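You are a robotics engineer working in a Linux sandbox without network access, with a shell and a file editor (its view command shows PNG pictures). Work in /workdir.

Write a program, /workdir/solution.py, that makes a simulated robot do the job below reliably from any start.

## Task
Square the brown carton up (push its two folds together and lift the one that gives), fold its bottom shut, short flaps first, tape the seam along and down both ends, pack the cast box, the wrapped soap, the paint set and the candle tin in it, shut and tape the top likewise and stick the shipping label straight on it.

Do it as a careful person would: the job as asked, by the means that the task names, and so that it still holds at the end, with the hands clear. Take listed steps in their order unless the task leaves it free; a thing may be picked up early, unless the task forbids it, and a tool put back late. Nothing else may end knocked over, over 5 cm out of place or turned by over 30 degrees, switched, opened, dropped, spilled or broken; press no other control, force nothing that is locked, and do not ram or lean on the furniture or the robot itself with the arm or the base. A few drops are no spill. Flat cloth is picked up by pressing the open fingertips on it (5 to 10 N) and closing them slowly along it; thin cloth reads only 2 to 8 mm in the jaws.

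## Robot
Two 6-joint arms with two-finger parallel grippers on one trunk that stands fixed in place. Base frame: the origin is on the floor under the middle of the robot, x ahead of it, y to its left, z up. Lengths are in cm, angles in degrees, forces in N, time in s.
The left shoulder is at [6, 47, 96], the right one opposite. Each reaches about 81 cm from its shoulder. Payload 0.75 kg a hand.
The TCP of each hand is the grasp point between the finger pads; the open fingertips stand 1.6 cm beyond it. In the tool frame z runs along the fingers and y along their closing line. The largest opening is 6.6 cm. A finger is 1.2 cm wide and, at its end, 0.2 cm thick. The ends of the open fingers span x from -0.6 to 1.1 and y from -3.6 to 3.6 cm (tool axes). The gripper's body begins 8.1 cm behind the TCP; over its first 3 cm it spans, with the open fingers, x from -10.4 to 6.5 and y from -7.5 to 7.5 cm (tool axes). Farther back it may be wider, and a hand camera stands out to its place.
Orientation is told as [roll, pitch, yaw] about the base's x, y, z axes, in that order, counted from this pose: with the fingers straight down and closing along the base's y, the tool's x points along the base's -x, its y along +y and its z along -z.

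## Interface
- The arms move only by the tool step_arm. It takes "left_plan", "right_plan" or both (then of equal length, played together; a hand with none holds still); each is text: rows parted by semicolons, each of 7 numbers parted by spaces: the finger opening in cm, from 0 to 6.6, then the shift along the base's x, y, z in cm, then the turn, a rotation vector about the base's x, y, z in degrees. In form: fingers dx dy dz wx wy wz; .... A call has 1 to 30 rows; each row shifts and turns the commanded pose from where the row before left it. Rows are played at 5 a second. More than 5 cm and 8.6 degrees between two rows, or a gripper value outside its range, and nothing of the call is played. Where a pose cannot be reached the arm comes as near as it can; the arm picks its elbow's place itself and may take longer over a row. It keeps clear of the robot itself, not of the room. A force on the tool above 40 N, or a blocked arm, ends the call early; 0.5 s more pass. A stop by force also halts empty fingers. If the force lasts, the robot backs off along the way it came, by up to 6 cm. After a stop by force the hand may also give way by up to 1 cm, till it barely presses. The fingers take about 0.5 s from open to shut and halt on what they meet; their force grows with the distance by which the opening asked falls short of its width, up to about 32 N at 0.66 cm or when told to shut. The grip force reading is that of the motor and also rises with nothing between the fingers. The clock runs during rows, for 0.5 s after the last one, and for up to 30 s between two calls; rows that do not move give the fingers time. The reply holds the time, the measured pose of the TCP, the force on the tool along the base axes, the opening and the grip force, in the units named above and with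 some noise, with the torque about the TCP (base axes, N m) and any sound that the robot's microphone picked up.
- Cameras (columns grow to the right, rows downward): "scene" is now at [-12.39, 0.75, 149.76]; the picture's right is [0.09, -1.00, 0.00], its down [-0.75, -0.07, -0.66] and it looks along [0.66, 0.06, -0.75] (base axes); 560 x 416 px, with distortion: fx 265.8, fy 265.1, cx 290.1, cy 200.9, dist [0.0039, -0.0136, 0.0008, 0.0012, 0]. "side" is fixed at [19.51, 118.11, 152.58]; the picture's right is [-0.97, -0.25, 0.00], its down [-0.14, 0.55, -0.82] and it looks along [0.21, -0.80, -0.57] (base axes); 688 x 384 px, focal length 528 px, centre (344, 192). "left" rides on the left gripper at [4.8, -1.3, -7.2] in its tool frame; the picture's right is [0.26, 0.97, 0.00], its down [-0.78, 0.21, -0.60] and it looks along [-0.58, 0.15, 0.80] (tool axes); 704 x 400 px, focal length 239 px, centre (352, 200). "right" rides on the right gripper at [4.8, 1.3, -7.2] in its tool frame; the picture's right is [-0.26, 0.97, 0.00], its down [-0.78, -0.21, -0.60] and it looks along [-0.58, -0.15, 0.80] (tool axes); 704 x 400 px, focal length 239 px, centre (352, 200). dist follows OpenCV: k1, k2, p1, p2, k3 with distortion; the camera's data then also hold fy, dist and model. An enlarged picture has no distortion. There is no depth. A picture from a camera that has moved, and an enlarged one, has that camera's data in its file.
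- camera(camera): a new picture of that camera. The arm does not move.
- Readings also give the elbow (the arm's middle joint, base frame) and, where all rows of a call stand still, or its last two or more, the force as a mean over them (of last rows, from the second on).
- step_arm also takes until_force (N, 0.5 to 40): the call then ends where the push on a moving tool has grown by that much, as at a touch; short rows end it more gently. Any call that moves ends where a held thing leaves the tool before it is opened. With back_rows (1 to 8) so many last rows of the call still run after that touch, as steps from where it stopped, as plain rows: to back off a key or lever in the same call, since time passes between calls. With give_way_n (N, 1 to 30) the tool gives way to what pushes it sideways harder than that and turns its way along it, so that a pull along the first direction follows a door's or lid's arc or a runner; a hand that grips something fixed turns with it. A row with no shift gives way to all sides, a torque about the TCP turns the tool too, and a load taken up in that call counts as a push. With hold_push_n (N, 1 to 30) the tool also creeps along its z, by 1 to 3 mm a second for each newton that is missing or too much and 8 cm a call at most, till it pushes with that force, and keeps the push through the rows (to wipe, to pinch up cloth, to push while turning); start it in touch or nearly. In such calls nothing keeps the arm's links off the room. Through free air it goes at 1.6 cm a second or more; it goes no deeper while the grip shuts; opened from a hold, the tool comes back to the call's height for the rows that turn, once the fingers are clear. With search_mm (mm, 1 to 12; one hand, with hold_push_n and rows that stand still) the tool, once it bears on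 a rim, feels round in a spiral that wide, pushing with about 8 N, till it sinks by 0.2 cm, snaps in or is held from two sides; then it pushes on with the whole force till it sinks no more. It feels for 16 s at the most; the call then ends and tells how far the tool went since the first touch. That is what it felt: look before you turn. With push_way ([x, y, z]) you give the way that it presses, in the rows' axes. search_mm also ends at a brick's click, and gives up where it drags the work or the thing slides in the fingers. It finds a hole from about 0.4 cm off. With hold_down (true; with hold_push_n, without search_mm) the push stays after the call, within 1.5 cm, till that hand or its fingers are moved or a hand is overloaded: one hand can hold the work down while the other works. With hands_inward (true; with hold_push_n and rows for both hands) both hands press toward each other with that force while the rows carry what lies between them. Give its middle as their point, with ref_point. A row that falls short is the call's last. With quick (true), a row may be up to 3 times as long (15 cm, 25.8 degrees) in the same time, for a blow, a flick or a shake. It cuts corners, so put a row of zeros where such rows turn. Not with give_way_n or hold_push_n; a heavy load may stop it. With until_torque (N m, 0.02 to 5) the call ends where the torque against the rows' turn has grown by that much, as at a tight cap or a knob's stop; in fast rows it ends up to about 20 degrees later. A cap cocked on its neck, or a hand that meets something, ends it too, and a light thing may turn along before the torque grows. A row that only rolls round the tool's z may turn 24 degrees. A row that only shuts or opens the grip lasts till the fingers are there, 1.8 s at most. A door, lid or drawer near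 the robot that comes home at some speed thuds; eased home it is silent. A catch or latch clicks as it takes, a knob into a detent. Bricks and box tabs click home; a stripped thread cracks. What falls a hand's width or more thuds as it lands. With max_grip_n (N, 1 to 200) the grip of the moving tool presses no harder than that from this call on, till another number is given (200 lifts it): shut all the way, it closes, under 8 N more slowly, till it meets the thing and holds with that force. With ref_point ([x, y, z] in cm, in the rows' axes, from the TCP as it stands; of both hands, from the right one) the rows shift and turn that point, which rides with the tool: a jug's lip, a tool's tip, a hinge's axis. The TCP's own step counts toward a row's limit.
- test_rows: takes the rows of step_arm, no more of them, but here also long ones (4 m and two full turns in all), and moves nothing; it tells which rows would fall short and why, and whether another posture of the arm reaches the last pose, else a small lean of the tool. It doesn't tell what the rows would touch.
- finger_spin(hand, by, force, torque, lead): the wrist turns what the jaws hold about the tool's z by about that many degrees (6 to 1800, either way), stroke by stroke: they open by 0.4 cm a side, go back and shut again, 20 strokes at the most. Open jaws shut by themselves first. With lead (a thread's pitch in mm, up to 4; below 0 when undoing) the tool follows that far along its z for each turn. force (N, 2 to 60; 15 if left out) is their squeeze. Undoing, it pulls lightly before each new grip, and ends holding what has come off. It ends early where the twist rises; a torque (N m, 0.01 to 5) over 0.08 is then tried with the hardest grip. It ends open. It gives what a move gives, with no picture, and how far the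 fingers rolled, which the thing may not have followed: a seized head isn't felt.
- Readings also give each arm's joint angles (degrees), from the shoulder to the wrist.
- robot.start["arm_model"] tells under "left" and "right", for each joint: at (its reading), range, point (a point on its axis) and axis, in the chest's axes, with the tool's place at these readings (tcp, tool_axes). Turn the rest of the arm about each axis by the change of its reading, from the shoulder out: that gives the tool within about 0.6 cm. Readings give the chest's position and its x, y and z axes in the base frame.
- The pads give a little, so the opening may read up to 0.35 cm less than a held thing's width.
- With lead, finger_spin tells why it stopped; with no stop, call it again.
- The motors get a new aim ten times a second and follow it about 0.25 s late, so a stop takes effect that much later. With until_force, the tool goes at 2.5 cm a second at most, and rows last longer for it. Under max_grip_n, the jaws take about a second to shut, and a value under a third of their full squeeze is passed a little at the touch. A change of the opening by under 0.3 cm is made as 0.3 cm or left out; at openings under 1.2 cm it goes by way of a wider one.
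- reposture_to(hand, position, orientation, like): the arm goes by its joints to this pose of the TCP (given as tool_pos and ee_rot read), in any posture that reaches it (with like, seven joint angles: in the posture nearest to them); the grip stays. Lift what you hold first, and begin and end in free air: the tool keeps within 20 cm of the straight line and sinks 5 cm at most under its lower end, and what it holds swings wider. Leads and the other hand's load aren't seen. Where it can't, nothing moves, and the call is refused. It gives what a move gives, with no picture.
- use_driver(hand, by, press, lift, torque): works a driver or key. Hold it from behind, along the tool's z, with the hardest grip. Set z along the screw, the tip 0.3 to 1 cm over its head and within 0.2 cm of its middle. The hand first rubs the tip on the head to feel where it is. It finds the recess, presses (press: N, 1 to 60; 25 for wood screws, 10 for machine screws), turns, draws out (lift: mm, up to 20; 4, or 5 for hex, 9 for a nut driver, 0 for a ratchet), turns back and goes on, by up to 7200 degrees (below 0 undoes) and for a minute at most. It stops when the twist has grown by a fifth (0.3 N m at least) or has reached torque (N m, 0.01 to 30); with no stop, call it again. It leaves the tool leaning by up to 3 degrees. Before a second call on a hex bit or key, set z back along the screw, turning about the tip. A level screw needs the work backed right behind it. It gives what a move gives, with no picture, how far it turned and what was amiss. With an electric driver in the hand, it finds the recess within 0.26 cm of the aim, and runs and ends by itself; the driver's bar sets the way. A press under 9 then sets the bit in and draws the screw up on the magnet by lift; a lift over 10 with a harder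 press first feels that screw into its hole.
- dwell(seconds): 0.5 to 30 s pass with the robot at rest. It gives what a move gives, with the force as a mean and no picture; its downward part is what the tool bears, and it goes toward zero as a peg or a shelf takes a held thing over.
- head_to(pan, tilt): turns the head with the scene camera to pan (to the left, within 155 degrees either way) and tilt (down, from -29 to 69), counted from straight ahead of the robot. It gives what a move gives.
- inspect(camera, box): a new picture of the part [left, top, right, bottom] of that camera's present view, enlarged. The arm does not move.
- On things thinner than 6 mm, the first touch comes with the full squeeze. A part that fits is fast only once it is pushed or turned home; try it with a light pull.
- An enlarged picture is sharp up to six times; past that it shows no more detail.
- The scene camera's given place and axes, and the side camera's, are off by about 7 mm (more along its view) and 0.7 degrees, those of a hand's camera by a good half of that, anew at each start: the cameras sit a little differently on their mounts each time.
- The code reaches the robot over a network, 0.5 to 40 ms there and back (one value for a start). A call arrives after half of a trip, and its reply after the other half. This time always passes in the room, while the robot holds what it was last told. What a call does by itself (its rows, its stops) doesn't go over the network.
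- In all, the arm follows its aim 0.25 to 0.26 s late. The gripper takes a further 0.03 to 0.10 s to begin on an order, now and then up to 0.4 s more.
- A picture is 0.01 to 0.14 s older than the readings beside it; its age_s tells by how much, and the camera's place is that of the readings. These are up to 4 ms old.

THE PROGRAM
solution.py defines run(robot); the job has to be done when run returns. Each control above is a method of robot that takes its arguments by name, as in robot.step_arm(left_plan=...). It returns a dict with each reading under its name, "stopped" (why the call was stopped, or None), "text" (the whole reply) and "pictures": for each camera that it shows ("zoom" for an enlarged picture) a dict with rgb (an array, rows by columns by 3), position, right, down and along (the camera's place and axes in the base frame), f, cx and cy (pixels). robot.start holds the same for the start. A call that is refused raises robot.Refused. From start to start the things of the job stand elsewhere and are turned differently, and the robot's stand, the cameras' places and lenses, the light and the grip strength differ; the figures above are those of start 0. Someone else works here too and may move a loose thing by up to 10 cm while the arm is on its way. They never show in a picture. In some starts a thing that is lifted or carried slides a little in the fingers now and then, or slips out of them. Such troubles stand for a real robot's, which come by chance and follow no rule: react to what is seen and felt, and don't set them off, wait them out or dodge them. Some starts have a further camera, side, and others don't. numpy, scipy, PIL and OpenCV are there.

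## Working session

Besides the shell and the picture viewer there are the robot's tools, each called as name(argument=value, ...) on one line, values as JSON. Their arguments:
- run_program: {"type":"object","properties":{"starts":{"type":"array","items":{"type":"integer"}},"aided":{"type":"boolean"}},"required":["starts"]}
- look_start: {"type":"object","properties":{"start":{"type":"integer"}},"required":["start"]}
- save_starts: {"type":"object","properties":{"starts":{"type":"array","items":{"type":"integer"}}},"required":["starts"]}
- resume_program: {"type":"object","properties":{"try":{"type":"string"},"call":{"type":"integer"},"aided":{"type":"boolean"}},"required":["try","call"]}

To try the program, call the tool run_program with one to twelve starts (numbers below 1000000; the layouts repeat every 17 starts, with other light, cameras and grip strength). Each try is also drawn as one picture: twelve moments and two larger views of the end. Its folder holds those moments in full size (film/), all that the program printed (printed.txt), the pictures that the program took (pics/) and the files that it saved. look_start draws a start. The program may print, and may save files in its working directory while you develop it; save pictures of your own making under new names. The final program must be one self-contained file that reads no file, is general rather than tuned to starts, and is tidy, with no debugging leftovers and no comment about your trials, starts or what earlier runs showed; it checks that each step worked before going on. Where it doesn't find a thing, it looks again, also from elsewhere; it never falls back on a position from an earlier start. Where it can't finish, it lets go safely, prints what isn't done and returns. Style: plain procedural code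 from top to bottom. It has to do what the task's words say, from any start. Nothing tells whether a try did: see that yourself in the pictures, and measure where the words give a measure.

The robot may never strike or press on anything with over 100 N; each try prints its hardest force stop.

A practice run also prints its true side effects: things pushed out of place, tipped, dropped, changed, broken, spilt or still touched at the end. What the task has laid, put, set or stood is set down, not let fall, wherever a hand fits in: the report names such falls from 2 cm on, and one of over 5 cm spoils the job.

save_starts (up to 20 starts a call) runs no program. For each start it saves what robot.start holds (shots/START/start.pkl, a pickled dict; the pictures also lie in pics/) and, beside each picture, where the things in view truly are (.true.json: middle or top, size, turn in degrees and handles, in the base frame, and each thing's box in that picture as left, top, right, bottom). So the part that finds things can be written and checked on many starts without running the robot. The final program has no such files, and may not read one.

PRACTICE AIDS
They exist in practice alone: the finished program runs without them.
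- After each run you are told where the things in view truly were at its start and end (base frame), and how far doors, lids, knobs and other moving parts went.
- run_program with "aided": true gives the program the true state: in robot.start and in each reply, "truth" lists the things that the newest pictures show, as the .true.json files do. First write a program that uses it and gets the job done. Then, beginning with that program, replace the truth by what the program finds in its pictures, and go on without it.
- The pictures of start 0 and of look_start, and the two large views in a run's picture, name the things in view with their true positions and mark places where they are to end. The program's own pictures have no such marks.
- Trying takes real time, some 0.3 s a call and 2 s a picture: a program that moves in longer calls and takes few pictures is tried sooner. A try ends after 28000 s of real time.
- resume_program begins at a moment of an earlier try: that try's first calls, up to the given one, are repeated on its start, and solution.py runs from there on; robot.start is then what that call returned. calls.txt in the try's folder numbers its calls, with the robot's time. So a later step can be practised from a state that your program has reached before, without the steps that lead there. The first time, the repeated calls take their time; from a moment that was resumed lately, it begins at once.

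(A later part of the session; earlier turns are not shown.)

```bash
cd /workdir && cat dev/src/70_flaps.py dev/src/80_tape.py
```

```text
# ---------------------------------------------------------------- the standing carton
# Its place has u toward the robot and v to the right. Flap angles count inward from upright.
BOTTOM_UP, UPRIGHT = 90.85, 83.4  # heights of the short flaps' hinges
STANDING = sheet(22.6, 15.6, (TABLE + 0.5, TABLE + 9.5))


def carton_shape(angles):
    shape = [("brown", cuboid(22.4, 15.5, TABLE, angles["hinge"] + 0.45))]
    for name, axis, side in (("short", 0, 1), ("short", 0, -1), ("left", 1, -1), ("right", 1, 1)):
        c, s = cos_sin(angles[name])
        if c > 0.3:
            corners = np.array([(side * ((11.15, 7.7)[axis] - r * s), w * (7.4, 11.0)[axis], angles["hinge"] + 0.35 * axis + r * c)
                                for r in (-2, FLAP) for w in (-1, 1)])
            shape.append(("brown", corners[:, (axis, 1 - axis, 2)]))
    return shape


def carton_block(place):
    corners = np.vstack([corners for _, corners in carton_shape(S.flaps)])
    low, high = corners.min(axis=0), corners.max(axis=0)
    return across(place, (low[1] + high[1]) / 2), 11.3, (high[1] - low[1]) / 2, high[2]


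def note_carton(place=None, **flaps):
    S.flaps.update(flaps)
    S.carton = S.carton if place is None else np.array(place, float)
    S.blocks["carton"] = carton_block(S.carton)


def find_carton(cm, degrees):
    place, fit = locate(view(spot(S.carton, 0, 0, TABLE + 9), 17 + cm), carton_shape(S.flaps), S.carton, cm, degrees)
    log('  carton', place, true_carton(place), '%.2f' % fit, flaps())  #dev
    return place, fit


def see_carton(*other_flaps):
    """Look for the carton with the hands out of the way, first where and as it should be."""
    park()
    found = []
    for cm, degrees in ((3, 8), (14, 45), (20, 90)):
        picture = view(spot(S.carton, 0, 0, TABLE + 10), 18 + cm)
        for angles in (S.flaps, *[S.flaps | other for other in other_flaps]):
            found.append((*locate(picture, carton_shape(angles), S.carton, cm, degrees), angles))
            log('  carton', found[-1][0], true_carton(found[-1][0]), '%.2f' % found[-1][1], *list(angles.values())[1:], flaps())  #dev
        place, fit, angles = max(found, key=lambda one: one[1])
        if fit > 0.88:
            break
    if fit < 0.75:
        raise Trouble("the carton does not stand as it should")
    note_carton(place, **angles)


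def moved(a, b):
    return np.hypot(*(a - b)[:2]) > 1.3 or abs(wrap(a[2] - b[2], 180)) > 5


def come_to_carton(poses_at):
    """Bring the hands to poses at the carton and look again from there, as it may have been moved meanwhile."""
    before = S.carton
    travel(**poses_at(before))
    if moved(find_carton(11, 15)[0], before):
        see_carton()
        travel(**poses_at(S.carton))


def pinching(place, up=0):
    """The right hand on the right flap; but a carton that is open at both ends shears, and takes a hand on each short flap."""
    if S.flaps["hinge"] == UPRIGHT or S.flaps["short"] > 80:
        return {"right": (spot(place, 0, HALF_WIDTH, S.flaps["hinge"] + 4.2 + up), lean(place[2] + 180, 90))}
    return {h: (spot(place, s * HALF_LENGTH, 0, BOTTOM_UP + 3 + up), lean(place[2] + 90 * s, 70)) for h, s in SIDE.items()}


def way_room(place, least):
    """The room for shifting the carton to a place."""
    way = np.linspace(S.carton, place, 6)
    return least_of(least, lambda: place[0] - S.table_x[0] - 7, lambda: floor_room(STANDING, way[2:]) + 0.5,
                    lambda: slack([pinching(p, 1) for p in way[2::3]] + [pinching(place, 6.5)], least))


def shift_carton(place, meanwhile=None):
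    """Take the carton to a place: two hands carry it, one slides it."""
    hands = list(pinching(place))
    S.width.update({h: OPEN for h in hands})
    come_to_carton(lambda p: pinching(p, 6.5))
    move(**pinching(S.carton), cm=1.5)
    jaws(force=20, **{h: 0 for h in hands})
    st('pinched', *hands)  #dev
    way = [pinching(p, 1.2 * (len(hands) - 1)) for p in np.linspace(S.carton, place, 9)]
    press(**per_hand(way + [pinching(place)]), cm=1, degrees=4)
    st('shifted', *hands)  #dev
    note_carton(place)
    if meanwhile:
        meanwhile()
    jaws(**{h: 4 for h in hands})
    move(**pinching(place, 6.5), cm=2)
    see_carton()


def place_for(room_of, headings):
    """A place where some work has room and to which the carton can be slid."""
    options = [(0, S.carton)] + [(0.7 + 0.3 * cost, place) for cost, place in places_near(S.carton, headings)]
    return choose(options, lambda place, least: least_of(least, lambda: room_of(place, least), lambda: way_room(place, least)))[0]


def bring_carton(room_of, headings):
    for _ in range(3):
        place = place_for(room_of, headings)
        if not moved(place, S.carton):
            return
        shift_carton(place)


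# ---------------------------------------------------------------- folding the flaps
def at_short_flaps(place, angle, reach_out=3.4):
    """Open hands astride the end walls, the inner fingers on the short flaps."""
    c, s = cos_sin(angle)
    radius = np.interp(angle, (60, 130), (5.5, 4.5))
    return {h: (spot(place, side * (HALF_LENGTH - radius * s + reach_out), 1.5 * side, S.flaps["hinge"] + radius * c),
                lean(place[2] + 90 * side, 76)) for h, side in SIDE.items()}


def over_long_flap(angle):
    """Distance from the seam and height of a fingertip on a long flap."""
    c, s = cos_sin(angle)
    gap = 0.2 + 0.85 * abs(cos_sin(angle - 45)[1])
    return HALF_WIDTH - 6 * s + gap * c, S.flaps["hinge"] + 0.35 + 6 * c + gap * s


def at_long_flap(place, h, angle):
    v, z = over_long_flap(angle)
    return spot(place, 0, -SIDE[h] * v, z), lean(place[2] + 90 * SIDE[h], 45)


def bracing(place):
    return spot(place, 0, -8.4, UPRIGHT - 1), lean(place[2] + 90, 45)


def holding_seam(place, angle):
    """The left hand at the near end, one finger on the left flap; when that is shut the other is on the right one."""
    v, z = over_long_flap(angle)
    return spot(place, 7.5, 1.6 - v, z), lean(place[2] + 180, 55)


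def folding_room(place, least):
    steps = [{h: at_long_flap(place, h, angle) for h in HANDS} for angle in (105, 40, -25)]
    steps += [at_short_flaps(place, angle) for angle in (-20, 130)] + [{"left": holding_seam(place, a)} for a in (20, 105)]
    return slack(steps, least - 0.5) + 0.5


def crease_short_flaps(first):
    """Fold both short flaps in from an angle and pinch them against the end walls, so that they stay down."""
    S.width.update(left=OPEN, right=OPEN)
    come_to_carton(lambda place: raised(at_short_flaps(place, first), 6))
    swept = (move(**at_short_flaps(S.carton, first), cm=1.5)
             and press(**per_hand([at_short_flaps(S.carton, angle) for angle in range(first + 10, 131, 10)]), cm=1.1)
             and max(np.linalg.norm(behind(h)) for h in HANDS) < 1.5)
    st('130')  #dev
    if swept:
        for width, reach_out in ((4.5, 2.6), (2.6, 2.8), (1, 3.0)):
            S.width.update(left=width, right=width)
            press(**raised(at_short_flaps(S.carton, 130, reach_out), -0.5), cm=0.2, max_grip_n=20)
        ask("dwell", seconds=3)
        st('creased')  #dev
        S.width.update(left=OPEN, right=OPEN)
        press(**raised(at_short_flaps(S.carton, 130, 1.8), -0.3), cm=0.3, max_grip_n=200)
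    move(**raised(at_short_flaps(S.carton, 130, 1.8), 14), cm=1.8)
    note_carton(short=95 if swept else 40)
    return swept


def fold_long_flaps():
    """Fold both long flaps and leave the left hand on the seam; tells whether they have come down."""
    def arc(h, first=-25):
        return [at_long_flap(S.carton, h, angle) for angle in (*range(first, 106, 10), 108)]

    def outside(place):
        return {h: shifted(at_long_flap(place, h, min(-25, S.flaps[h] - 20)), rz(place[2]) @ (0, -2.5 * SIDE[h], 1)) for h in HANDS}

    S.width.update(left=OPEN, right=OPEN)
    come_to_carton(outside)
    if S.flaps["hinge"] == UPRIGHT:  # the spread flap is too soft to stand against the other one
        move(left=bracing(S.carton), right=arc("right")[0], cm=1.2)
        press(right=arc("right"), cm=1.1)
        st('right', pos=True)  #dev
        press(left=arc("left", -45), cm=1.1)
    else:
        move(**{h: arc(h)[0] for h in HANDS}, cm=1.2)
        press(**{h: arc(h) for h in HANDS}, cm=1.1)
    st('long', pos=True)  #dev
    if max(abs(where(h)[0][2] - S.flaps["hinge"] - 0.9) for h in HANDS) > 0.9:
        press(*[[at_long_flap(S.carton, h, angle) for angle in range(90, -1, -15)] for h in HANDS], cm=1.5)
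        lift(6, *HANDS)
        note_carton(short=70, left=10, right=10)
        return False
    press(left=[at_long_flap(S.carton, "left", angle) for angle in range(90, -1, -10)], cm=1.3)
    S.width["left"] = 3.2
    move(left=[shifted(S.goal["left"], rz(S.carton[2]) @ (2, -3, 5)), shifted(holding_seam(S.carton, 10), 5 * UP),
               holding_seam(S.carton, 10)])
    press(left=[holding_seam(S.carton, angle) for angle in range(20, 111, 10)], cm=1)
    move(right=shifted(where("right"), rz(S.carton[2]) @ (0, 5, 7)), cm=1.5)
    st('held', 'left', pos=True)  #dev
    if where("left")[0][2] > S.flaps["hinge"] + 1.9:
        back_off({"left": 9 * UP})
        note_carton(left=50, right=50)
        return False
    note_carton(left=90, right=90)
    S.busy = {"left"}
    place, fit = find_carton(2, 6)
    if fit > 0.6:
        note_carton(place)
    return True


def fold_shut(room_of):
    for first in (-20, -40, -40, -40):
        if max(S.flaps["left"], S.flaps["right"]) < 30:
            bring_carton(room_of, range(145, 176, 5))
        if (S.flaps["short"] > 80 or crease_short_flaps(first)) and fold_long_flaps():
            return
        see_carton({"short": 0}, {"left": 0, "right": 0}, {"left": 50, "right": 50})
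    raise Trouble("the flaps do not fold shut")


# ---------------------------------------------------------------- taping
# In the gun's own frame x runs from the handle to the roller and z along the roller. Lifted by its
# handle, the gun swings between the fingers till the handle's end rests on the hand.
ROLLER, GRIP = np.array([14.15, -5.05, 0.1]), np.array([-5.3, -1.72, -1.4])
GUN_IN_HAND = rx(180) @ ry(48)
GUN_UPRIGHT = np.array([[0, -1, 0], [0, 0, 1], [-1, 0, 0]])
GUN = np.vstack([drum(5.45, -2.6, 2.6, 3.8, 0.75)[::3], cuboid(3, 5.5, -2.8, 2.8, 14, -3.6), cuboid(2, 2.2, -1.7, 1.7, -14.4, -1.72)])
HELD_GUN = (GUN - GRIP) @ GUN_IN_HAND.T - TCP_TO_TIP
# The stroke: the roller's u, v and height over the seam, then the gun's forward lean, sideways tilt and swing.
BEFORE_FAR_END = [(-15.5, -0.9, 3, 14, -6, 0), (-14.5, -0.9, -4.9, -6, -6, 0)]
UP_FAR_END = [(-8.5, -0.9, -4.9, -8, -6, 0), (-8.5, -0.9, 1, -8, -6, 0)]
ONTO_SEAM = [(-10.3, -0.7, 2.3, -4, -10, 0), (-9.5, -0.5, 2.2, 2, -12, 0), (-9.3, -0.5, 0.1, 6, -12, 0), (-4, -0.6, 0.1, 8, -12, 0)]
ALONG_SEAM = [(3, -0.9, 0.1, 10, -12, 0), (10.5, -0.9, 0.1, 10, -12, 0)]
ROUND_NEAR_EDGE = [(11.5, -0.9, 0.1, 12, -12, 0), (12.8, -1.1, 1.2, 40, -8, 1), (13.9, -1.3, 1, 75, 0, 3), (13.9, -1.5, -1.2, 75, 0, 3)]
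DOWN_NEAR_END = [(10, -1.5, -1.2, 75, 0, 3), (10, -1.5, -3.8, 71, 0, 3)]
TEAR_OFF = [(14, -1.5, -3, 70, 0, 3), (15, -1, 0.6, 50, 0, 3), (16, -1, 8, 35, 0, 0)]


def with_gun(place, stops, aside=0):
    poses = []
    for u, v, height, forward_lean, tilt, swing in stops:
        axes = rz(place[2] + swing) @ rx(tilt) @ ry(forward_lean) @ GUN_UPRIGHT
        R = axes @ GUN_IN_HAND.T
        poses.append((spot(place, u, v + aside, S.flaps["hinge"] + 0.55 + height) + axes @ (GRIP - ROLLER) + R @ TCP_TO_TIP, R))
    return poses


def pinning(place):
    return spot(place, -3, -5.3, S.flaps["hinge"] + 1.2), lean(place[2] + 90, 45)


def taping_room(place, least):
    far = with_gun(place, BEFORE_FAR_END)
    return least_of(least, lambda: slack([{"left": pinning(place)}] + [{"right": pose} for pose in far], least),
                    lambda: slack([{"right": pose} for pose in with_gun(place, ALONG_SEAM + DOWN_NEAR_END)], least - 1) + 1,
                    lambda: floor_room(hand_points(far[1], 2, [HELD_GUN]), [(0, 0, 0)]))


def on_gun_handle(place):
    poses = [(spot(place, GRIP[0] + 0.3, GRIP[1], TABLE + 0.45), lean(place[2] + 180 + twist, 90)) for twist in (0, 3, 6, 9)]
    return next((pose for pose in poses if reach("right", pose) > 5), poses[-1])


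def take_gun():
    for _ in range(3):
        S.width["right"] = OPEN
        come_to("tape gun", lambda place: {"right": shifted(on_gun_handle(place), 9 * UP)})
        rest = S.places["tape gun"]
        if move(right=shifted(on_gun_handle(rest), 5 * UP)) and move(right=on_gun_handle(rest), cm=1):
            jaws(right=0)
            st('gun', 'right')  #dev
            if 1.6 < opening("right") < 2.8 and lift(22, "right") and opening("right") > 1.6:
                S.load["right"], S.taken_from["right"] = [HELD_GUN], (shifted(on_gun_handle(rest), 0.5 * UP), 22)
                forget("tape gun")
                gun_report('lifted')  #dev
                return rest
        jaws(right=OPEN)
        back_off({"right": 8 * UP})
        park("right")
    raise Trouble("I cannot take the tape gun")


def stroke(stops, aside=0, cm=0.6):
    """Draw the gun through some stops; tells whether tape was heard coming off the roll."""
    S.heard = ""
    for stop in stops[:-1] * D.fine:  #dev
        press(right=with_gun(S.carton, [stop], aside), cm=cm, degrees=3)  #dev
        gun_report(str(stop))  #dev
    stops = stops[-1:] if D.fine else stops  #dev
    drawn = press(right=with_gun(S.carton, stops, aside), cm=cm, degrees=3)
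    gun_report(str(stops[-1]))  #dev
    if not drawn or np.linalg.norm(behind("right")) > 3.2:
        raise Snag
    return "rip" in S.heard


def stick_to_far_end(first):
    """Roll up the far end wall till the tape takes; tells whether it did, and how far aside of the usual line."""
    travel(right=with_gun(S.carton, BEFORE_FAR_END)[0])
    for aside in first + np.array([0, -1, 1, -2, 2]):
        arrive(right=with_gun(S.carton, BEFORE_FAR_END, aside)[1])
        gun_report('pre')  #dev
        if stroke(UP_FAR_END, aside, cm=0.45):
            return True, aside
        press(right=with_gun(S.carton, BEFORE_FAR_END, aside)[0])
    return False, first


def pin_carton():
    S.width["left"] = OPEN
    move(left=[shifted(pinning(S.carton), 4 * UP), shifted(pinning(S.carton), 0.8 * UP)], cm=1.8)
    press(left=shifted(pinning(S.carton), -1.8 * UP), cm=0.7)
    st('pinned', 'left')  #dev


def tape_seam(aside):
    """With the left hand on the shut flaps, tape from the far end to the near one; tells whether the far end took it."""
    rest, stuck = take_gun(), False
    try:
        stuck, aside = stick_to_far_end(aside)
        stroke(ONTO_SEAM, aside)
        astride = opening("left") < 5
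        if astride:
            lift(4, "left")
            S.width["left"] = OPEN
            move(left=(spot(S.carton, 4, -14, S.flaps["hinge"] + 7), lean(S.carton[2] + 110, 42)))
        stroke(ALONG_SEAM, aside, cm=0.9)
        if astride:
            pin_carton()
        stroke(ROUND_NEAR_EDGE, aside)
        stroke(DOWN_NEAR_END, aside, cm=0.4)
        stroke(TEAR_OFF, aside, cm=0.9)
    except Snag:
        log('SNAG')  #dev
        back_off({"right": 10 * UP})
    lift(6, "left")
    S.busy = set()
    park("left")
    put_back("right")
    note("tape gun", rest)
    return stuck


def tape_seen():
    """Which spots along the seam and down the near end differ in colour from the card beside them."""
    top = S.flaps["hinge"] + 0.55
    picture = zoom(spot(S.carton, 2, 0, top - 2), 14)
    image = np.log(cv2.GaussianBlur(picture["rgb"].astype(np.float32), (0, 0), 1.5) + 4)

    def contrast(u, z):
        middle, beside = (cv2.remap(image, *pixels_at(picture, grid((u,), vs, (z,)), S.carton[None]), cv2.INTER_LINEAR)[0]
                          for vs in (np.linspace(-1.7, 1.7, 20), np.r_[-4.8:-3.2:10j, 3.2:4.8:10j]))
        return np.linalg.norm(np.median(middle, axis=0) - np.median(beside, axis=0))

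    log('  tape', np.array([contrast(u, top) for u in np.linspace(-10, 10, 11)]), np.array([contrast(11.3, top - d) for d in (1.5, 2.5, 3.5, 4.5, 5.5)]))  #dev
    return ([contrast(u, top) > 0.25 for u in np.linspace(-10, 10, 15)], [contrast(11.3, top - down) > 0.09 for down in (1.5, 2.5, 3.5)])


def shut_and_tape(room_of):
    """Fold the upper flaps shut and tape them, again where the tape has gaps."""
    far = False
    for aside in (0, -0.6, 0.6):
        if S.flaps["left"] == S.flaps["right"] == 90:
            S.width["left"] = OPEN
            come_to_carton(lambda place: {"left": shifted(pinning(place), 7 * UP)})
            pin_carton()
            S.busy = {"left"}
        else:
            fold_shut(room_of)
        far = tape_seam(aside) or far
        see_carton({"left": 50}, {"right": 50}, {"left": 50, "right": 50})
        along, down = tape_seen()
        far_wall_shot()  #dev
        if S.flaps["left"] == S.flaps["right"] == 90 and far and all(along + down):
            return
    if min(S.flaps["left"], S.flaps["right"]) < 90:
        raise Trouble("the tape does not hold the flaps")
    S.doubts.append("the tape may have gaps")
```

```bash
cd /workdir && cat dev/src/85_pack.py dev/src/90_label.py dev/src/99.py
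```

```text
# ---------------------------------------------------------------- turning the carton over
DIAGONAL = 34.6  # degrees between the carton's length and the line through two opposite corners
GRIP_BEFORE, GRIP_AFTER, ALOFT = 84.3, 81.1, 96.0  # heights of that line
SHELL = sheet(22.6, 15.7, (TABLE - GRIP_BEFORE, 0, GRIP_AFTER - TABLE))


def rolled_axes(place, rolled):
    return rz(place[2]) @ turn(rolled * rz(-DIAGONAL)[:, 0])


def at_corners(place, z, dip, rolled=0, squeeze=1.2):
    """Open hands astride two opposite upright edges, the carton rolled about the line between them."""
    axes, inset = rolled_axes(place, rolled), 0.707 * (OPEN / 2 + squeeze)
    return {h: (spot(place, 0, 0, z) + axes @ (s * (11.3 - inset), -s * (7.85 - inset), 0),
                axes @ lean(45 + 90 * s, min(dip, 52.5 + 7.5 * s))) for h, s in SIDE.items()}


def lifting(middle, count):
    return [at_corners(S.carton + (middle - S.carton) * t, 87.5 + (ALOFT - 87.5) * t**0.6, 60 - 45 * t**3)
            for t in np.linspace(0, 1, count + 1)]


def rolling(middle, count):
    return [at_corners(middle, ALOFT, 15 * cos_sin(rolled)[0], rolled) for rolled in np.linspace(0, 180, count + 1)[1:]]


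def lowering(middle, end, dip, count):
    return [at_corners(middle + (end - middle) * min(1, 2 * t), ALOFT + (GRIP_AFTER + 1.6 - ALOFT) * t,
                       -15 - (dip - 15) * min(1, 2 * t), 180) for t in np.linspace(0, 1, count + 1)[1:]]


def upright_place(end):
    return end + (0, 0, 180 - 2 * DIAGONAL)


def plan_turning():
    def room_aloft(middle, least):
        swept = np.vstack([SHELL @ rolled_axes((0, 0, 0), rolled).T for rolled in range(0, 181, 30)]) + ALOFT * UP
        return least_of(least, lambda: slack(rolling(middle, 9)[::-1] + lifting(middle, 4)[1:], least),
                        lambda: floor_room(swept, [middle]))

    def room_below(option, least):
        end, dip = option
        leaving = at_corners(end, GRIP_AFTER + 8, -dip, 180, -3)
        return least_of(least, lambda: end[0] - S.table_x[0] - 10, lambda: floor_room(STANDING, [upright_place(end)]),
                        lambda: slack(lowering(middle, end, dip, 4)[::-1] + [leaving], least),
                        lambda: slack([pinching(upright_place(end))]))

    middle = choose(places_near(np.array([38, -6, 120]), range(100, 141, 10)), room_aloft)[0]
    return middle, *choose([(cost + 0.01 * abs(dip - 48), (end, dip)) for cost, end in places_near(middle, range(90, 141, 10))
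                            for dip in (36, 48, 60)], room_below)[0]


def turn_over():
    """Squeeze the carton between two corners and roll it over in the air."""
    S.width.update(left=OPEN, right=OPEN)
    come_to_carton(lambda place: at_corners(place, GRIP_BEFORE + 9, 60, squeeze=-3.5))
    S.flaps["hinge"] = UPRIGHT
    middle, end, dip = plan_turning()
    move(**at_corners(S.carton, GRIP_BEFORE, 60, squeeze=-2), cm=1.6)
    press(**at_corners(S.carton, GRIP_BEFORE, 60), cm=0.5)
    st('in')  #dev
    press(**per_hand(lifting(middle, 10)), cm=1.5)
    st('up')  #dev
    press(**per_hand(rolling(middle, 24)), cm=1.5, degrees=6)
    st('180')  #dev
    press(**per_hand(lowering(middle, end, dip, 10)), cm=1.2, degrees=4)
    press(**at_corners(end, GRIP_AFTER + 0.5, -dip, 180, 0.9), cm=0.3)
    st('down')  #dev
    press(**at_corners(end, GRIP_AFTER - 0.2, -dip, 180, -2), cm=0.5)
    move(**at_corners(end, GRIP_AFTER + 12, -dip, 180, -5))
    note_carton(upright_place(end), short=0, left=0, right=0)
    see_carton()


# ---------------------------------------------------------------- packing
# The hand, where a thing goes (u, v, height of its underside) and the hand's dip. All stay clear of the short flaps' swing.
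BERTHS = {"lower": ("left", 2.5, 2.5, 74.6, 76), "upper": ("left", 1.1, 2.5, 77.4, 76),
          "candle tin": ("left", 2.0, -4.3, 74.6, 90), "paint set": ("right", -3.7, 0.6, 74.6, 88)}
GRIP_DEPTH = 1.6
SPREAD_FLAP = grid(np.linspace(-11, 11, 9), (-14,), (UPRIGHT - 3.5,))


def spreading(place, angle):
    c, s = cos_sin(angle)
    return spot(place, 0, 5.5 * s - HALF_WIDTH, UPRIGHT + 0.35 + 5.5 * c), lean(place[2] + 90, 60)


def into_carton(place, name):
    """The way of a hand over a long flap, down the middle of the carton and aside to a thing's place."""
    h, u, v, base, dip = S.berths[name]
    z = base + GOODS[name][2] - GRIP_DEPTH
    way = [(0, -20, 91.5), (0, -5, 90.5), (0, -0.5, 87)] if h == "left" else [(0, 14, 95), (0, 0.8, 94.5), (0, 0.5, 88)]
    way += [(u / 2, -2 if name == "candle tin" else 0, 84), (u, v, max(z, 76.5) + 3.3)]
    return [(spot(place, *point), lean(place[2] + 90, dip, 180)) for point in way + [(u, v, z)]]


def holds_on(name, place):
    """The holds on a thing on the table, each with its hand's points and its room; the roomiest come first."""
    h, *_, dip = S.berths[name]
    point, holds = spot(place, 0, 0, TABLE + GOODS[name][2] - GRIP_DEPTH), []
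    others = [block for key, block in S.blocks.items() if key not in ("table", "carton") and key[0] != name]
    for heading, slant, tilt in grid(range(0, 360, 30) if name == "candle tin" else (place[2], place[2] + 180),
                                     (0, -12, 14), (0, -8, 8)):
        pose = point, rz(heading) @ rx(tilt) @ lean(0, dip + slant, 180)
        points = hand_points(pose, GOODS[name][1] + 1.5)
        room = min(reach(h, pose) / 4, reach(h, shifted(pose, 9 * UP)) / 4, clearance(points, others) + 0.5, 2)
        holds.append((pose, points, room - 0.02 * abs(slant) - 0.05 * abs(tilt)))
    return sorted(holds, key=lambda hold: -hold[2])


def best_hold(holds, place):
    """The best of some holds with the carton at a place, and its room."""
    block = carton_block(place)
    return max(((pose, min(room, clearance(points, [block]))) for pose, points, room in holds), key=lambda pair: pair[1])


def picking_room(name):
    holds = holds_on(name, S.places[name])
    holds = [(pose, points, room + 2 - holds[0][2]) for pose, points, room in holds[:6]]
    return lambda place, least: best_hold(holds, place)[1]


def stowing_room(name):
    return lambda place, least: slack([{S.berths[name][0]: pose} for pose in into_carton(place, name)], least, left=5.5)


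def spreading_room(place, least):
    return least_of(least, lambda: slack([{"left": spreading(place, angle)} for angle in (40, -120)], least, left=0),
                    lambda: floor_room(SPREAD_FLAP, [place]) + 1)


def first_and_later(first, *later):
    """The room for the next piece of work; it counts for more where the carton can stay for the later ones."""
    def room_of(place, least):
        room = first(place, least)
        if min(room, 2) > max(least, 1.3):
            room = min(room, max(1.3, least_of(1.3, *[lambda f=f: f(place, 1.3) for f in later])))
        return room

    return room_of


def spread_left_flap():
    """Bend the left flap outward, while the right hand holds the carton, to make room for the hands."""
    S.width["left"] = 0
    travel(left=shifted(spreading(S.carton, 40), 8 * UP))
    move(left=spreading(S.carton, 40))
    press(left=[spreading(S.carton, angle) for angle in range(30, -121, -10)], cm=0.9)
    st('spread', 'left')  #dev
    press(left=[shifted(S.goal["left"], rz(S.carton[2]) @ way) for way in ((0, -4, 1.5), (0, -7, 9))], cm=1.2)
    note_carton(left=-61)


def pick_up(name):
    h, (length, width, height) = S.berths[name][0], GOODS[name]
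    for _ in range(4):
        S.width[h] = min(OPEN, width + 1.5)
        come_to(name, lambda place: {h: shifted(best_hold(holds_on(name, place), S.carton)[0], 9 * UP)})
        hold = best_hold(holds_on(name, S.places[name]), S.carton)[0]
        arrive(**{h: backed(hold, GRIP_DEPTH + 1.5)})
        if press(**{h: hold}, cm=0.5) and behind(h)[2] < 0.7:
            jaws(force=15, **{h: 0})
            st('holds', h)  #dev
            if abs(opening(h) - width) < 0.7 and lift(9, h) and opening(h) > width - 0.7:
                S.load[h] = [(placed(cuboid(length, width, TABLE, TABLE + height), S.places[name]) - hold[0]) @ hold[1]]
                S.taken_from[h] = hold, 9
                forget(name)
                return
        st('missed', h)  #dev
        jaws(**{h: min(OPEN, width + 1.5)})
        lift(6, h)
        park(h)
    raise Trouble("I cannot take hold of the " + name)


def stow(name):
    """Set the held thing down in the carton; tells whether it was still in the hand."""
    h, width = S.berths[name][0], GOODS[name][1]
    come_to_carton(lambda place: {h: into_carton(place, name)[0]})
    held = opening(h) > width - 0.7
    if held:
        way = into_carton(S.carton, name)
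        if move(**{h: way[1:-1]}, cm=1.8):
            press(**{h: shifted(way[-1], -0.2 * UP)}, cm=0.5)
        st('set', h)  #dev
        jaws(**{h: width + 0.9})
        press(**{h: [shifted(S.goal[h], 2 * UP)] + way[-2::-1]}, cm=1.8)
    S.load[h] = []
    return held


def pack():
    """Pack the things, those near the carton first; it is slid aside where it is in a hand's way."""
    names = sorted(GOODS, key=lambda name: (name == "paint set", S.places[name][1]))
    S.berths = BERTHS | dict(zip([name for name in names if name not in BERTHS], (BERTHS["lower"], BERTHS["upper"])))
    headings = range(150, 201, 10)
    note_carton(left=-61)
    rooms = [room(name) for name in names for room in (picking_room, stowing_room)]
    place = place_for(first_and_later(lambda p, least: min(spreading_room(p, least), max(rooms[0](p, least), 1)), *rooms), headings)
    note_carton(left=0)
    shift_carton(place, spread_left_flap)
    for i, name in enumerate(names):
        for _ in range(3):
            bring_carton(first_and_later(picking_room(name), *rooms[2 * i + 1:]), headings)
            pick_up(name)
            bring_carton(first_and_later(*rooms[2 * i + 1:]), headings)
            if stow(name):
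                break
            survey_again(LYING[name][0])
        else:
            raise Trouble("the %s slips out of the fingers" % name)
        S.taken.add(name)
    park(); zoom(spot(S.carton, 0, 0, 82), 13); log(*['%s %s %.0f' % (n[:4], (np.array(D.truth[n]['centre']) - spot(true_carton(), 0, 0, 0)) @ rz(true_carton()[2]), D.truth[n]['tilt']) for n in S.taken if D.truth.get(n, {}).get('n') == D.n and true_carton() is not None])  #dev


# ---------------------------------------------------------------- the label
LID = UPRIGHT + 0.6
LABEL_ASIDE = -3.2
LABEL_EDGES = (LABEL_ASIDE - 3.8, LABEL_ASIDE + 3.8)
HELD_LABEL = [("white", np.vstack([grid((u,), LABEL_EDGES, (z,)) for u, z in ((5.5, 95.3), (0, 94), (-4.9, 91.1))]))]
STUCK_LABEL = [("white", grid((-5.7, 5.7), LABEL_EDGES, (LID,)))]


def at_label(place, depth, up=0):
    """The left fingers above and below the label's near edge, so deep along it."""
    return spot(place, depth - 8.3, 0, 81.6 + up), lean(place[2], 22, 90)


def laying_label(place, slope):
    """The left hand with the label's far end on the carton."""
    c, s = cos_sin(slope)
    return spot(place, 9.9 * c - 5.7, LABEL_ASIDE, LID + 0.1 + 9.9 * s), lean(place[2] + 180, 35, 90)


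def on_label(place, u, height):
    return spot(place, u, LABEL_ASIDE, LID + height), lean(place[2] - 90, 65)


def labelling_room(place, least):
    taking = np.vstack([hand_points(at_label(S.places["feeder"], *way), 3.5) for way in ((1.5, 0), (-3, 0), (-8.5, 4))])
    return least_of(least, lambda: clearance(taking, [(place, 11.3, 7.9, LID)]) + 0.5,
                    lambda: slack([{"left": laying_label(place, slope), "right": on_label(place, -4, 0)} for slope in (12, 60)], least))


def take_label():
    S.width["left"] = 3.5
    come_to("feeder", lambda place: {"left": at_label(place, -6, 7)})
    come_to("feeder", lambda place: {"left": at_label(place, -4, 1)})
    feeder = S.places["feeder"]
    arrive(left=at_label(feeder, -2.5, 0.2))
    press(left=at_label(feeder, 1.5), cm=0.7)
    jaws(left=0)
    st('label', 'left')  #dev
    press(left=[at_label(feeder, -0.5, 1), at_label(feeder, -8.5, 4)], cm=0.6)
    press(left=at_label(feeder, -10, 18), cm=1.5)
    S.load["left"], S.taken_from["left"] = [grid((-3.8, 3.8), (-2, 2), (5, 9.9))], (at_label(feeder, 1.5, 0.5), 14)


def see_label(shape, z):
    place, fit = locate(view(spot(S.carton, 0, LABEL_ASIDE, z), 11), shape, S.carton, 3, 24)
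    log('  label', place - S.carton, '%.2f' % fit, D.truth.get('shipping label', {}).get('centre'), D.truth.get('shipping label', {}).get('yaw'), true_carton())  #dev
    return place - S.carton if fit > 0.5 else None


def stick_label():
    for _ in range(3):
        take_label()
        travel(left=(spot(S.carton, 4, LABEL_ASIDE, 95), lean(S.carton[2] + 180, 8, 90)))
        askew = see_label(HELD_LABEL, 93)
        if askew is not None:
            break
        jaws(left=3.5)
        S.load["left"] = []
    else:
        raise Trouble("I cannot take the label")
    S.width["right"] = 2
    come_to_carton(lambda place: {"left": shifted(laying_label(place - askew, 48), 4 * UP),
                                  "right": shifted(on_label(place, -5, 7), rz(place[2]) @ (-3, 8, 0))})
    arrive(left=shifted(laying_label(S.carton - askew, 48), 1.5 * UP))
    press(left=[laying_label(S.carton - askew, slope) for slope in (48, 40, 30, 20, 12)], cm=0.7)
    move(right=[on_label(S.carton, -3.8, 5), on_label(S.carton, -3.8, 1.3)])
    press(right=on_label(S.carton, -3.8, 0), cm=0.4)
    st('pressed', 'right')  #dev
    jaws(left=1.5)
    S.load["left"] = []
    press(left=[shifted(S.goal["left"], rz(S.carton[2]) @ way) for way in ((4, 0, 0.5), (7, -3, 8))], cm=0.7)
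    park("left")
    lift(1.5, "right")
    S.width["right"] = 3
    press(right=[on_label(across(S.carton, v), u, height) for u in (-2.8, 2.8) for v in (0, -2.5, 2.5)
                 for height in (1.6, 0, 0, 1.6)], cm=0.9)
    lift(6, "right")
    see_carton()
    askew = see_label(STUCK_LABEL, LID)
    if askew is None or abs(askew[2]) > 8:
        S.doubts.append("the label may not lie straight on the carton")


# ---------------------------------------------------------------- the job
def look_around():
    del S.blocks["unknown"], S.blocks["behind"]
    look_over_table()
    for side in (1, -1):
        survey_again(side)


def closing_room(place, least):
    return least_of(least, lambda: folding_room(place, least), lambda: taping_room(place, least))


def finishing_room(place, least):
    return least_of(least, lambda: labelling_room(place, least), lambda: closing_room(place, least))


def let_go():
    """Set down what the hands hold and take them out of the way."""
    S.busy = set()
    for h in HANDS:
        try:
            if S.load[h]:
                put_back(h)
            jaws(**{h: OPEN})
            back_off({h: 5 * UP})
            park(h)
        except (Trouble, S.robot.Refused):
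            print("The %s hand stays where it is." % h)


STEPS = [("matching arms and camera", calibrate), ("finding the things", look_around), ("squaring the carton up", square_up),
         ("standing it on end", stand_on_end), ("shutting and taping the bottom", lambda: shut_and_tape(closing_room)),
         ("turning it over", turn_over), ("packing", pack), ("shutting and taping the top", lambda: shut_and_tape(finishing_room)),
         ("sticking the label on", stick_label)]


def run(robot):
    begin(robot)
    for i, (_, step) in enumerate(STEPS):
        try:
            step()
        except (Trouble, robot.Refused, ValueError, cv2.error) as trouble:
            print("Stopped: %s. Not done: %s." % (trouble, ", ".join(words for words, _ in STEPS[i:])))
            let_go()
            return
    print("Finished" + "".join(", but " + doubt for doubt in S.doubts) + ".")
```

```bash
cd /workdir && cat lg build; cat dev/spy.py | head -120; cat dev/extra.py | head -70; cat dev/src/20_camera.py | head -3; tail -30 solution.py
```

```text
#!/bin/bash
# lg [grep -v pattern]: logs of the newest run number
n=$(ls runs | tail -1 | cut -c1-3); for d in runs/${n}_*; do echo "#### $d"; grep -v "${1:-zzzz}" $d/log.txt | cut -c1-${2:-170}; done
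#!/usr/bin/env python3
"""build [final] | build [RUN STEP] [-u LAST]; lines ending in #dev are dropped from the final"""
import sys,glob,pickle,os,re
os.chdir('/workdir'); a=sys.argv[1:]
src=''.join(open(f).read() for f in sorted(glob.glob('dev/src/*.py')))
clean=''.join(l for l in src.splitlines(True) if not l.rstrip().endswith('#dev')).rstrip()+'\n'
open('dev/sol.py','w').write(clean)
if a==['final']: open('solution.py','w').write(clean); compile(clean,'s','exec'); print('final',len(clean.splitlines()),'lines'); sys.exit()
until=None; resume=None
if '-u' in a: i=a.index('-u'); until=int(a[i+1]); a=a[:i]+a[i+2:]
if a:
    run=os.path.basename(sorted(glob.glob('runs/'+a[0]+('' if '_' in a[0] else '*')))[0]); resume=(run,int(a[1]))
    print('try',run,'call',pickle.load(open('runs/%s/ck/%02d.pkl'%resume,'rb'))['n'])
src+='\nimport sys; sys.path.insert(0,"/workdir/dev")\nfrom spy import log,st,D,flaps,drive\nexec(open("/workdir/dev/extra.py").read())\ndef run(robot): drive(robot,globals(),%r,%r)\n'%(resume,until)
compile(src,'s','exec'); open('solution.py','w').write(src)
"""dev harness: logs, keeps pictures and truth, checkpoints between steps"""
import os,pickle,sys,time,traceback,shutil,numpy as np,cv2
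np.set_printoptions(precision=2,suppress=True,linewidth=170)
D=type('D',(),{})(); D.n=0; D.truth={}; D.tag=''; D.hist=[]; D.fine=0
def log(*a):
    with open('log.txt','a') as f: print('%3d'%D.n,*a,file=f)
QUIET=('left_','right_','clock','chest','head','left joints','right joints','stops so far','stopped in')
class Spy:
    def __init__(s,robot,M): s.r=robot; s.M=M; s.start=robot.start; s.Refused=robot.Refused; s.note(robot.start)
    def note(s,r):
        if 'clock' in r: D.clock=r['clock']
        for t in r.get('truth',[]): D.truth[t['name']]=dict(t,t=D.clock,n=D.n)
    def __getattr__(s,name):
        def f(**kw):
            r=getattr(s.r,name)(**kw); S=s.M['S']
            if name!='test_rows': D.n+=1
            s.note(r); who='<'.join(x.name for x in traceback.extract_stack()[::-1] if x.name not in('f','ask','play','press','move','zoom','<lambda>','<listcomp>','<dictcomp>'))
            who='<'.join(who.split('<')[:2])
            D.hist.append(dict(n=D.n,name=name,who=who,kw=kw,r={k:v for k,v in r.items() if k not in('pictures','truth')},goal=dict(getattr(S,'goal',{})),fl=flaps()))
            if name=='step_arm':
                extra=[l[:150] for l in r['text'].split('\n') if not l.startswith(QUIET)]
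                if r['stopped'] or extra: log('  !',who,(r['stopped'] or '').replace('stopped in ','').replace('the force on the tool','F')[:60],extra or '')
            for k,c in r.get('pictures',{}).items():
                if name=='step_arm': continue
                os.makedirs('my',exist_ok=True); b='my/%03d_%s_%s'%(D.n,k[0],who.replace('<','-'))
                cv2.imwrite(b+'.png',c['rgb'][:,:,::-1])
                pickle.dump(dict({a:v for a,v in c.items() if a!='rgb'},truth=dict(D.truth),S={a:v for a,v in vars(S).items() if a!='robot'},n=D.n),open(b+'.pkl','wb'))
            return r
        return f
def f1(v,d=1): return '('+','.join('%.*f'%(d,x) for x in v)+')'
def flaps():
    s=[''.join(w[0] if w!='back' else 'k' for w in n.split()[2:])+'=%.0f'%t['now'] for n,t in D.truth.items() if n.startswith('brown carton ') and 'now' in t and t['n']==D.n and abs(t['now'])>3 and 'back wall' not in n]
    b=D.truth.get('brown carton')
    return ' '.join(sorted(s,key=lambda x:(x[1],x[0])))+(' | %s %.0f %.0f'%(f1(b['centre']),b['yaw'],b['tilt']) if b and b['n']==D.n else '')
def st(tag,*hs,pos=False):
    M=D.M; S=M['S']
    log(tag,*['%s%s e%s F%s%s'%(h[0],f1(M['where'](h)[0]) if pos else '',f1(M['behind'](h)),f1(S.reply[h+'_force'],0),' w%.1f'%S.reply[h+'_width'] if S.reply[h+'_width']<6.3 else '') for h in hs or M['HANDS']],flaps())
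def drive(robot,M,resume=None,until=None):
    S=M['S']; D.M=M; steps=M['STEPS']; names=[s[0] if isinstance(s[0],str) else s[0].__name__ for s in steps]; k=0; D.clock=0; os.makedirs('ck',exist_ok=True); t0=time.time()
    if resume:
        for f in os.listdir(f'/workdir/runs/{resume[0]}/ck'): 
            if int(f[:2])<=resume[1]: shutil.copy(f'/workdir/runs/{resume[0]}/ck/{f}','ck')
        k=resume[1]; ck=pickle.load(open('ck/%02d.pkl'%k,'rb')); vars(S).update(ck['S']); D.n=ck['n']; D.truth=ck['truth']; S.robot=Spy(robot,M)
    else: M['begin'](Spy(robot,M))
    try:
        for i in range(k,len(steps) if until is None else until+1):
            pickle.dump(dict(S={a:v for a,v in vars(S).items() if a!='robot'},n=D.n,truth=D.truth),open('ck/%02d.pkl'%i,'wb'))
            log('== %d %s  t=%.0f wall=%.0f'%(i,names[i],D.clock,time.time()-t0)); steps[i][1]()
        pickle.dump(dict(S={a:v for a,v in vars(S).items() if a!='robot'},n=D.n,truth=D.truth),open('ck/%02d.pkl'%(i+1),'wb')); log('== END t=%.0f wall=%.0f'%(D.clock,time.time()-t0),flaps())
    except Exception as e:
        log('FAILED',repr(e),flaps(),'' if type(e).__name__=='Trouble' else ''.join(traceback.format_exc().splitlines(True)[-8:]))
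    finally: pickle.dump(D.hist,open('hist.pkl','wb'))
def load(b):
    b=b[:-4] if b[-4]=='.' else b; c=pickle.load(open(b+'.pkl','rb')); c['rgb']=cv2.imread(b+'.png')[:,:,::-1].copy(); return c

TN={'feeder':'label feeder','tape gun':'red tape gun','flat carton':'brown carton'}
def true_error(name,p):
    t=D.truth.get(TN.get(name,name))
    if not t or t['n']!=D.n: return ''
    return 'err %s'%np.r_[p[:2]-t['centre'][:2],wrap(p[2]-t['yaw']-90*(name in('feeder','flat carton')),180)*(name!='candle tin')]
def true_carton(p=None):
    T=D.truth; b=T.get('brown carton'); t=T.get('brown carton inside')
    if not b or not t or b['n']!=D.n: return None
    f=np.array(b['centre'],float); n=rz(b['yaw']+90)[:2,0]; n=n*np.sign(n@(np.array(t['top'][:2])-f[:2]))
    c=np.r_[f[:2]+7.65*n,180+wrap(b['yaw'],180)]
    return c if p is None else np.r_[p[:2]-c[:2],wrap(p[2]-c[2],180)]
def true_gun(guess):
    t=D.truth['red tape gun']; c=np.array(t['centre'],float); hd=np.array(t['handles'][0],float)-c
    def f(w):
        R=turn(w)@guess; A=np.abs(R[2])@[15.35,6.25,2.9]
        return np.r_[(R@GH-hd)/0.06,(np.degrees(np.arccos(np.clip(R[2,2],-1,1)))-t['tilt'])/0.4,(A-(t['foot_top_z'][1]-t['foot_top_z'][0])/2)/0.15,w/30]
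    return c,turn(least_squares(f,np.zeros(3)).x)@guess
def gun_report(tag,h='right'):
    if D.truth.get('red tape gun',{}).get('n')!=D.n: return log(tag,S.heard[-40:])
    p,R=where(h); G=R@GUN_IN_HAND; c,Rg=true_gun(G); C=true_carton(); C=S.carton if C is None else C; o=spot(C,0,0,S.flaps['hinge']+.55); Rc=rz(C[2])
    kin=p-R@TCP_TO_TIP+G@(ROLLER-GRIP); true=c+Rg@ROLLER; f=lambda v,d=1:'('+','.join('%.*f'%(d,x) for x in v)+')'
    log(tag.replace(' ',''),'true',f((true-o)@Rc),'-kin',f((true-kin)@Rc),'dR',f(turn_of(G.T@Rg),0),'T%.2f'%(np.array(S.reply[h+'_torque'])@Rc)[1],'C',f(C-S.carton),''.join(w[0] for w in S.heard.replace('heard','').replace(':',' ').split())[-12:])
GH=np.array([-9.36,-1.66,0]); ROL=np.array([14.15,-5.05,0.1])

def far_wall_shot():
    pose=(spot(S.carton,-15,3,S.flaps['hinge']+3),lean(S.carton[2]+180,80,180))
    try:
        if slack([{'right':pose}])>1.5: travel(right=pose); ask('camera',camera='right'); park()
        else: log('no far shot')
    except Trouble as e: log('no far shot',e)
# ---------------------------------------------------------------- the head camera
def corrected(picture, error=None):
    """The picture with its camera's place and axes as they truly are."""
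            if S.load[h]:
                put_back(h)
            jaws(**{h: OPEN})
            back_off({h: 5 * UP})
            park(h)
        except (Trouble, S.robot.Refused):
            print("The %s hand stays where it is." % h)


STEPS = [("matching arms and camera", calibrate), ("finding the things", look_around), ("squaring the carton up", square_up),
         ("standing it on end", stand_on_end), ("shutting and taping the bottom", lambda: shut_and_tape(closing_room)),
         ("turning it over", turn_over), ("packing", pack), ("shutting and taping the top", lambda: shut_and_tape(finishing_room)),
         ("sticking the label on", stick_label)]


def run(robot):
    begin(robot)
    for i, (_, step) in enumerate(STEPS):
        try:
            step()
        except (Trouble, robot.Refused, ValueError, cv2.error) as trouble:
            print("Stopped: %s. Not done: %s." % (trouble, ", ".join(words for words, _ in STEPS[i:])))
            let_go()
            return
    print("Finished" + "".join(", but " + doubt for doubt in S.doubts) + ".")

import sys; sys.path.insert(0,"/workdir/dev")
from spy import log,st,D,flaps,drive
exec(open("/workdir/dev/extra.py").read())
def run(robot): drive(robot,globals(),None,None)
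```

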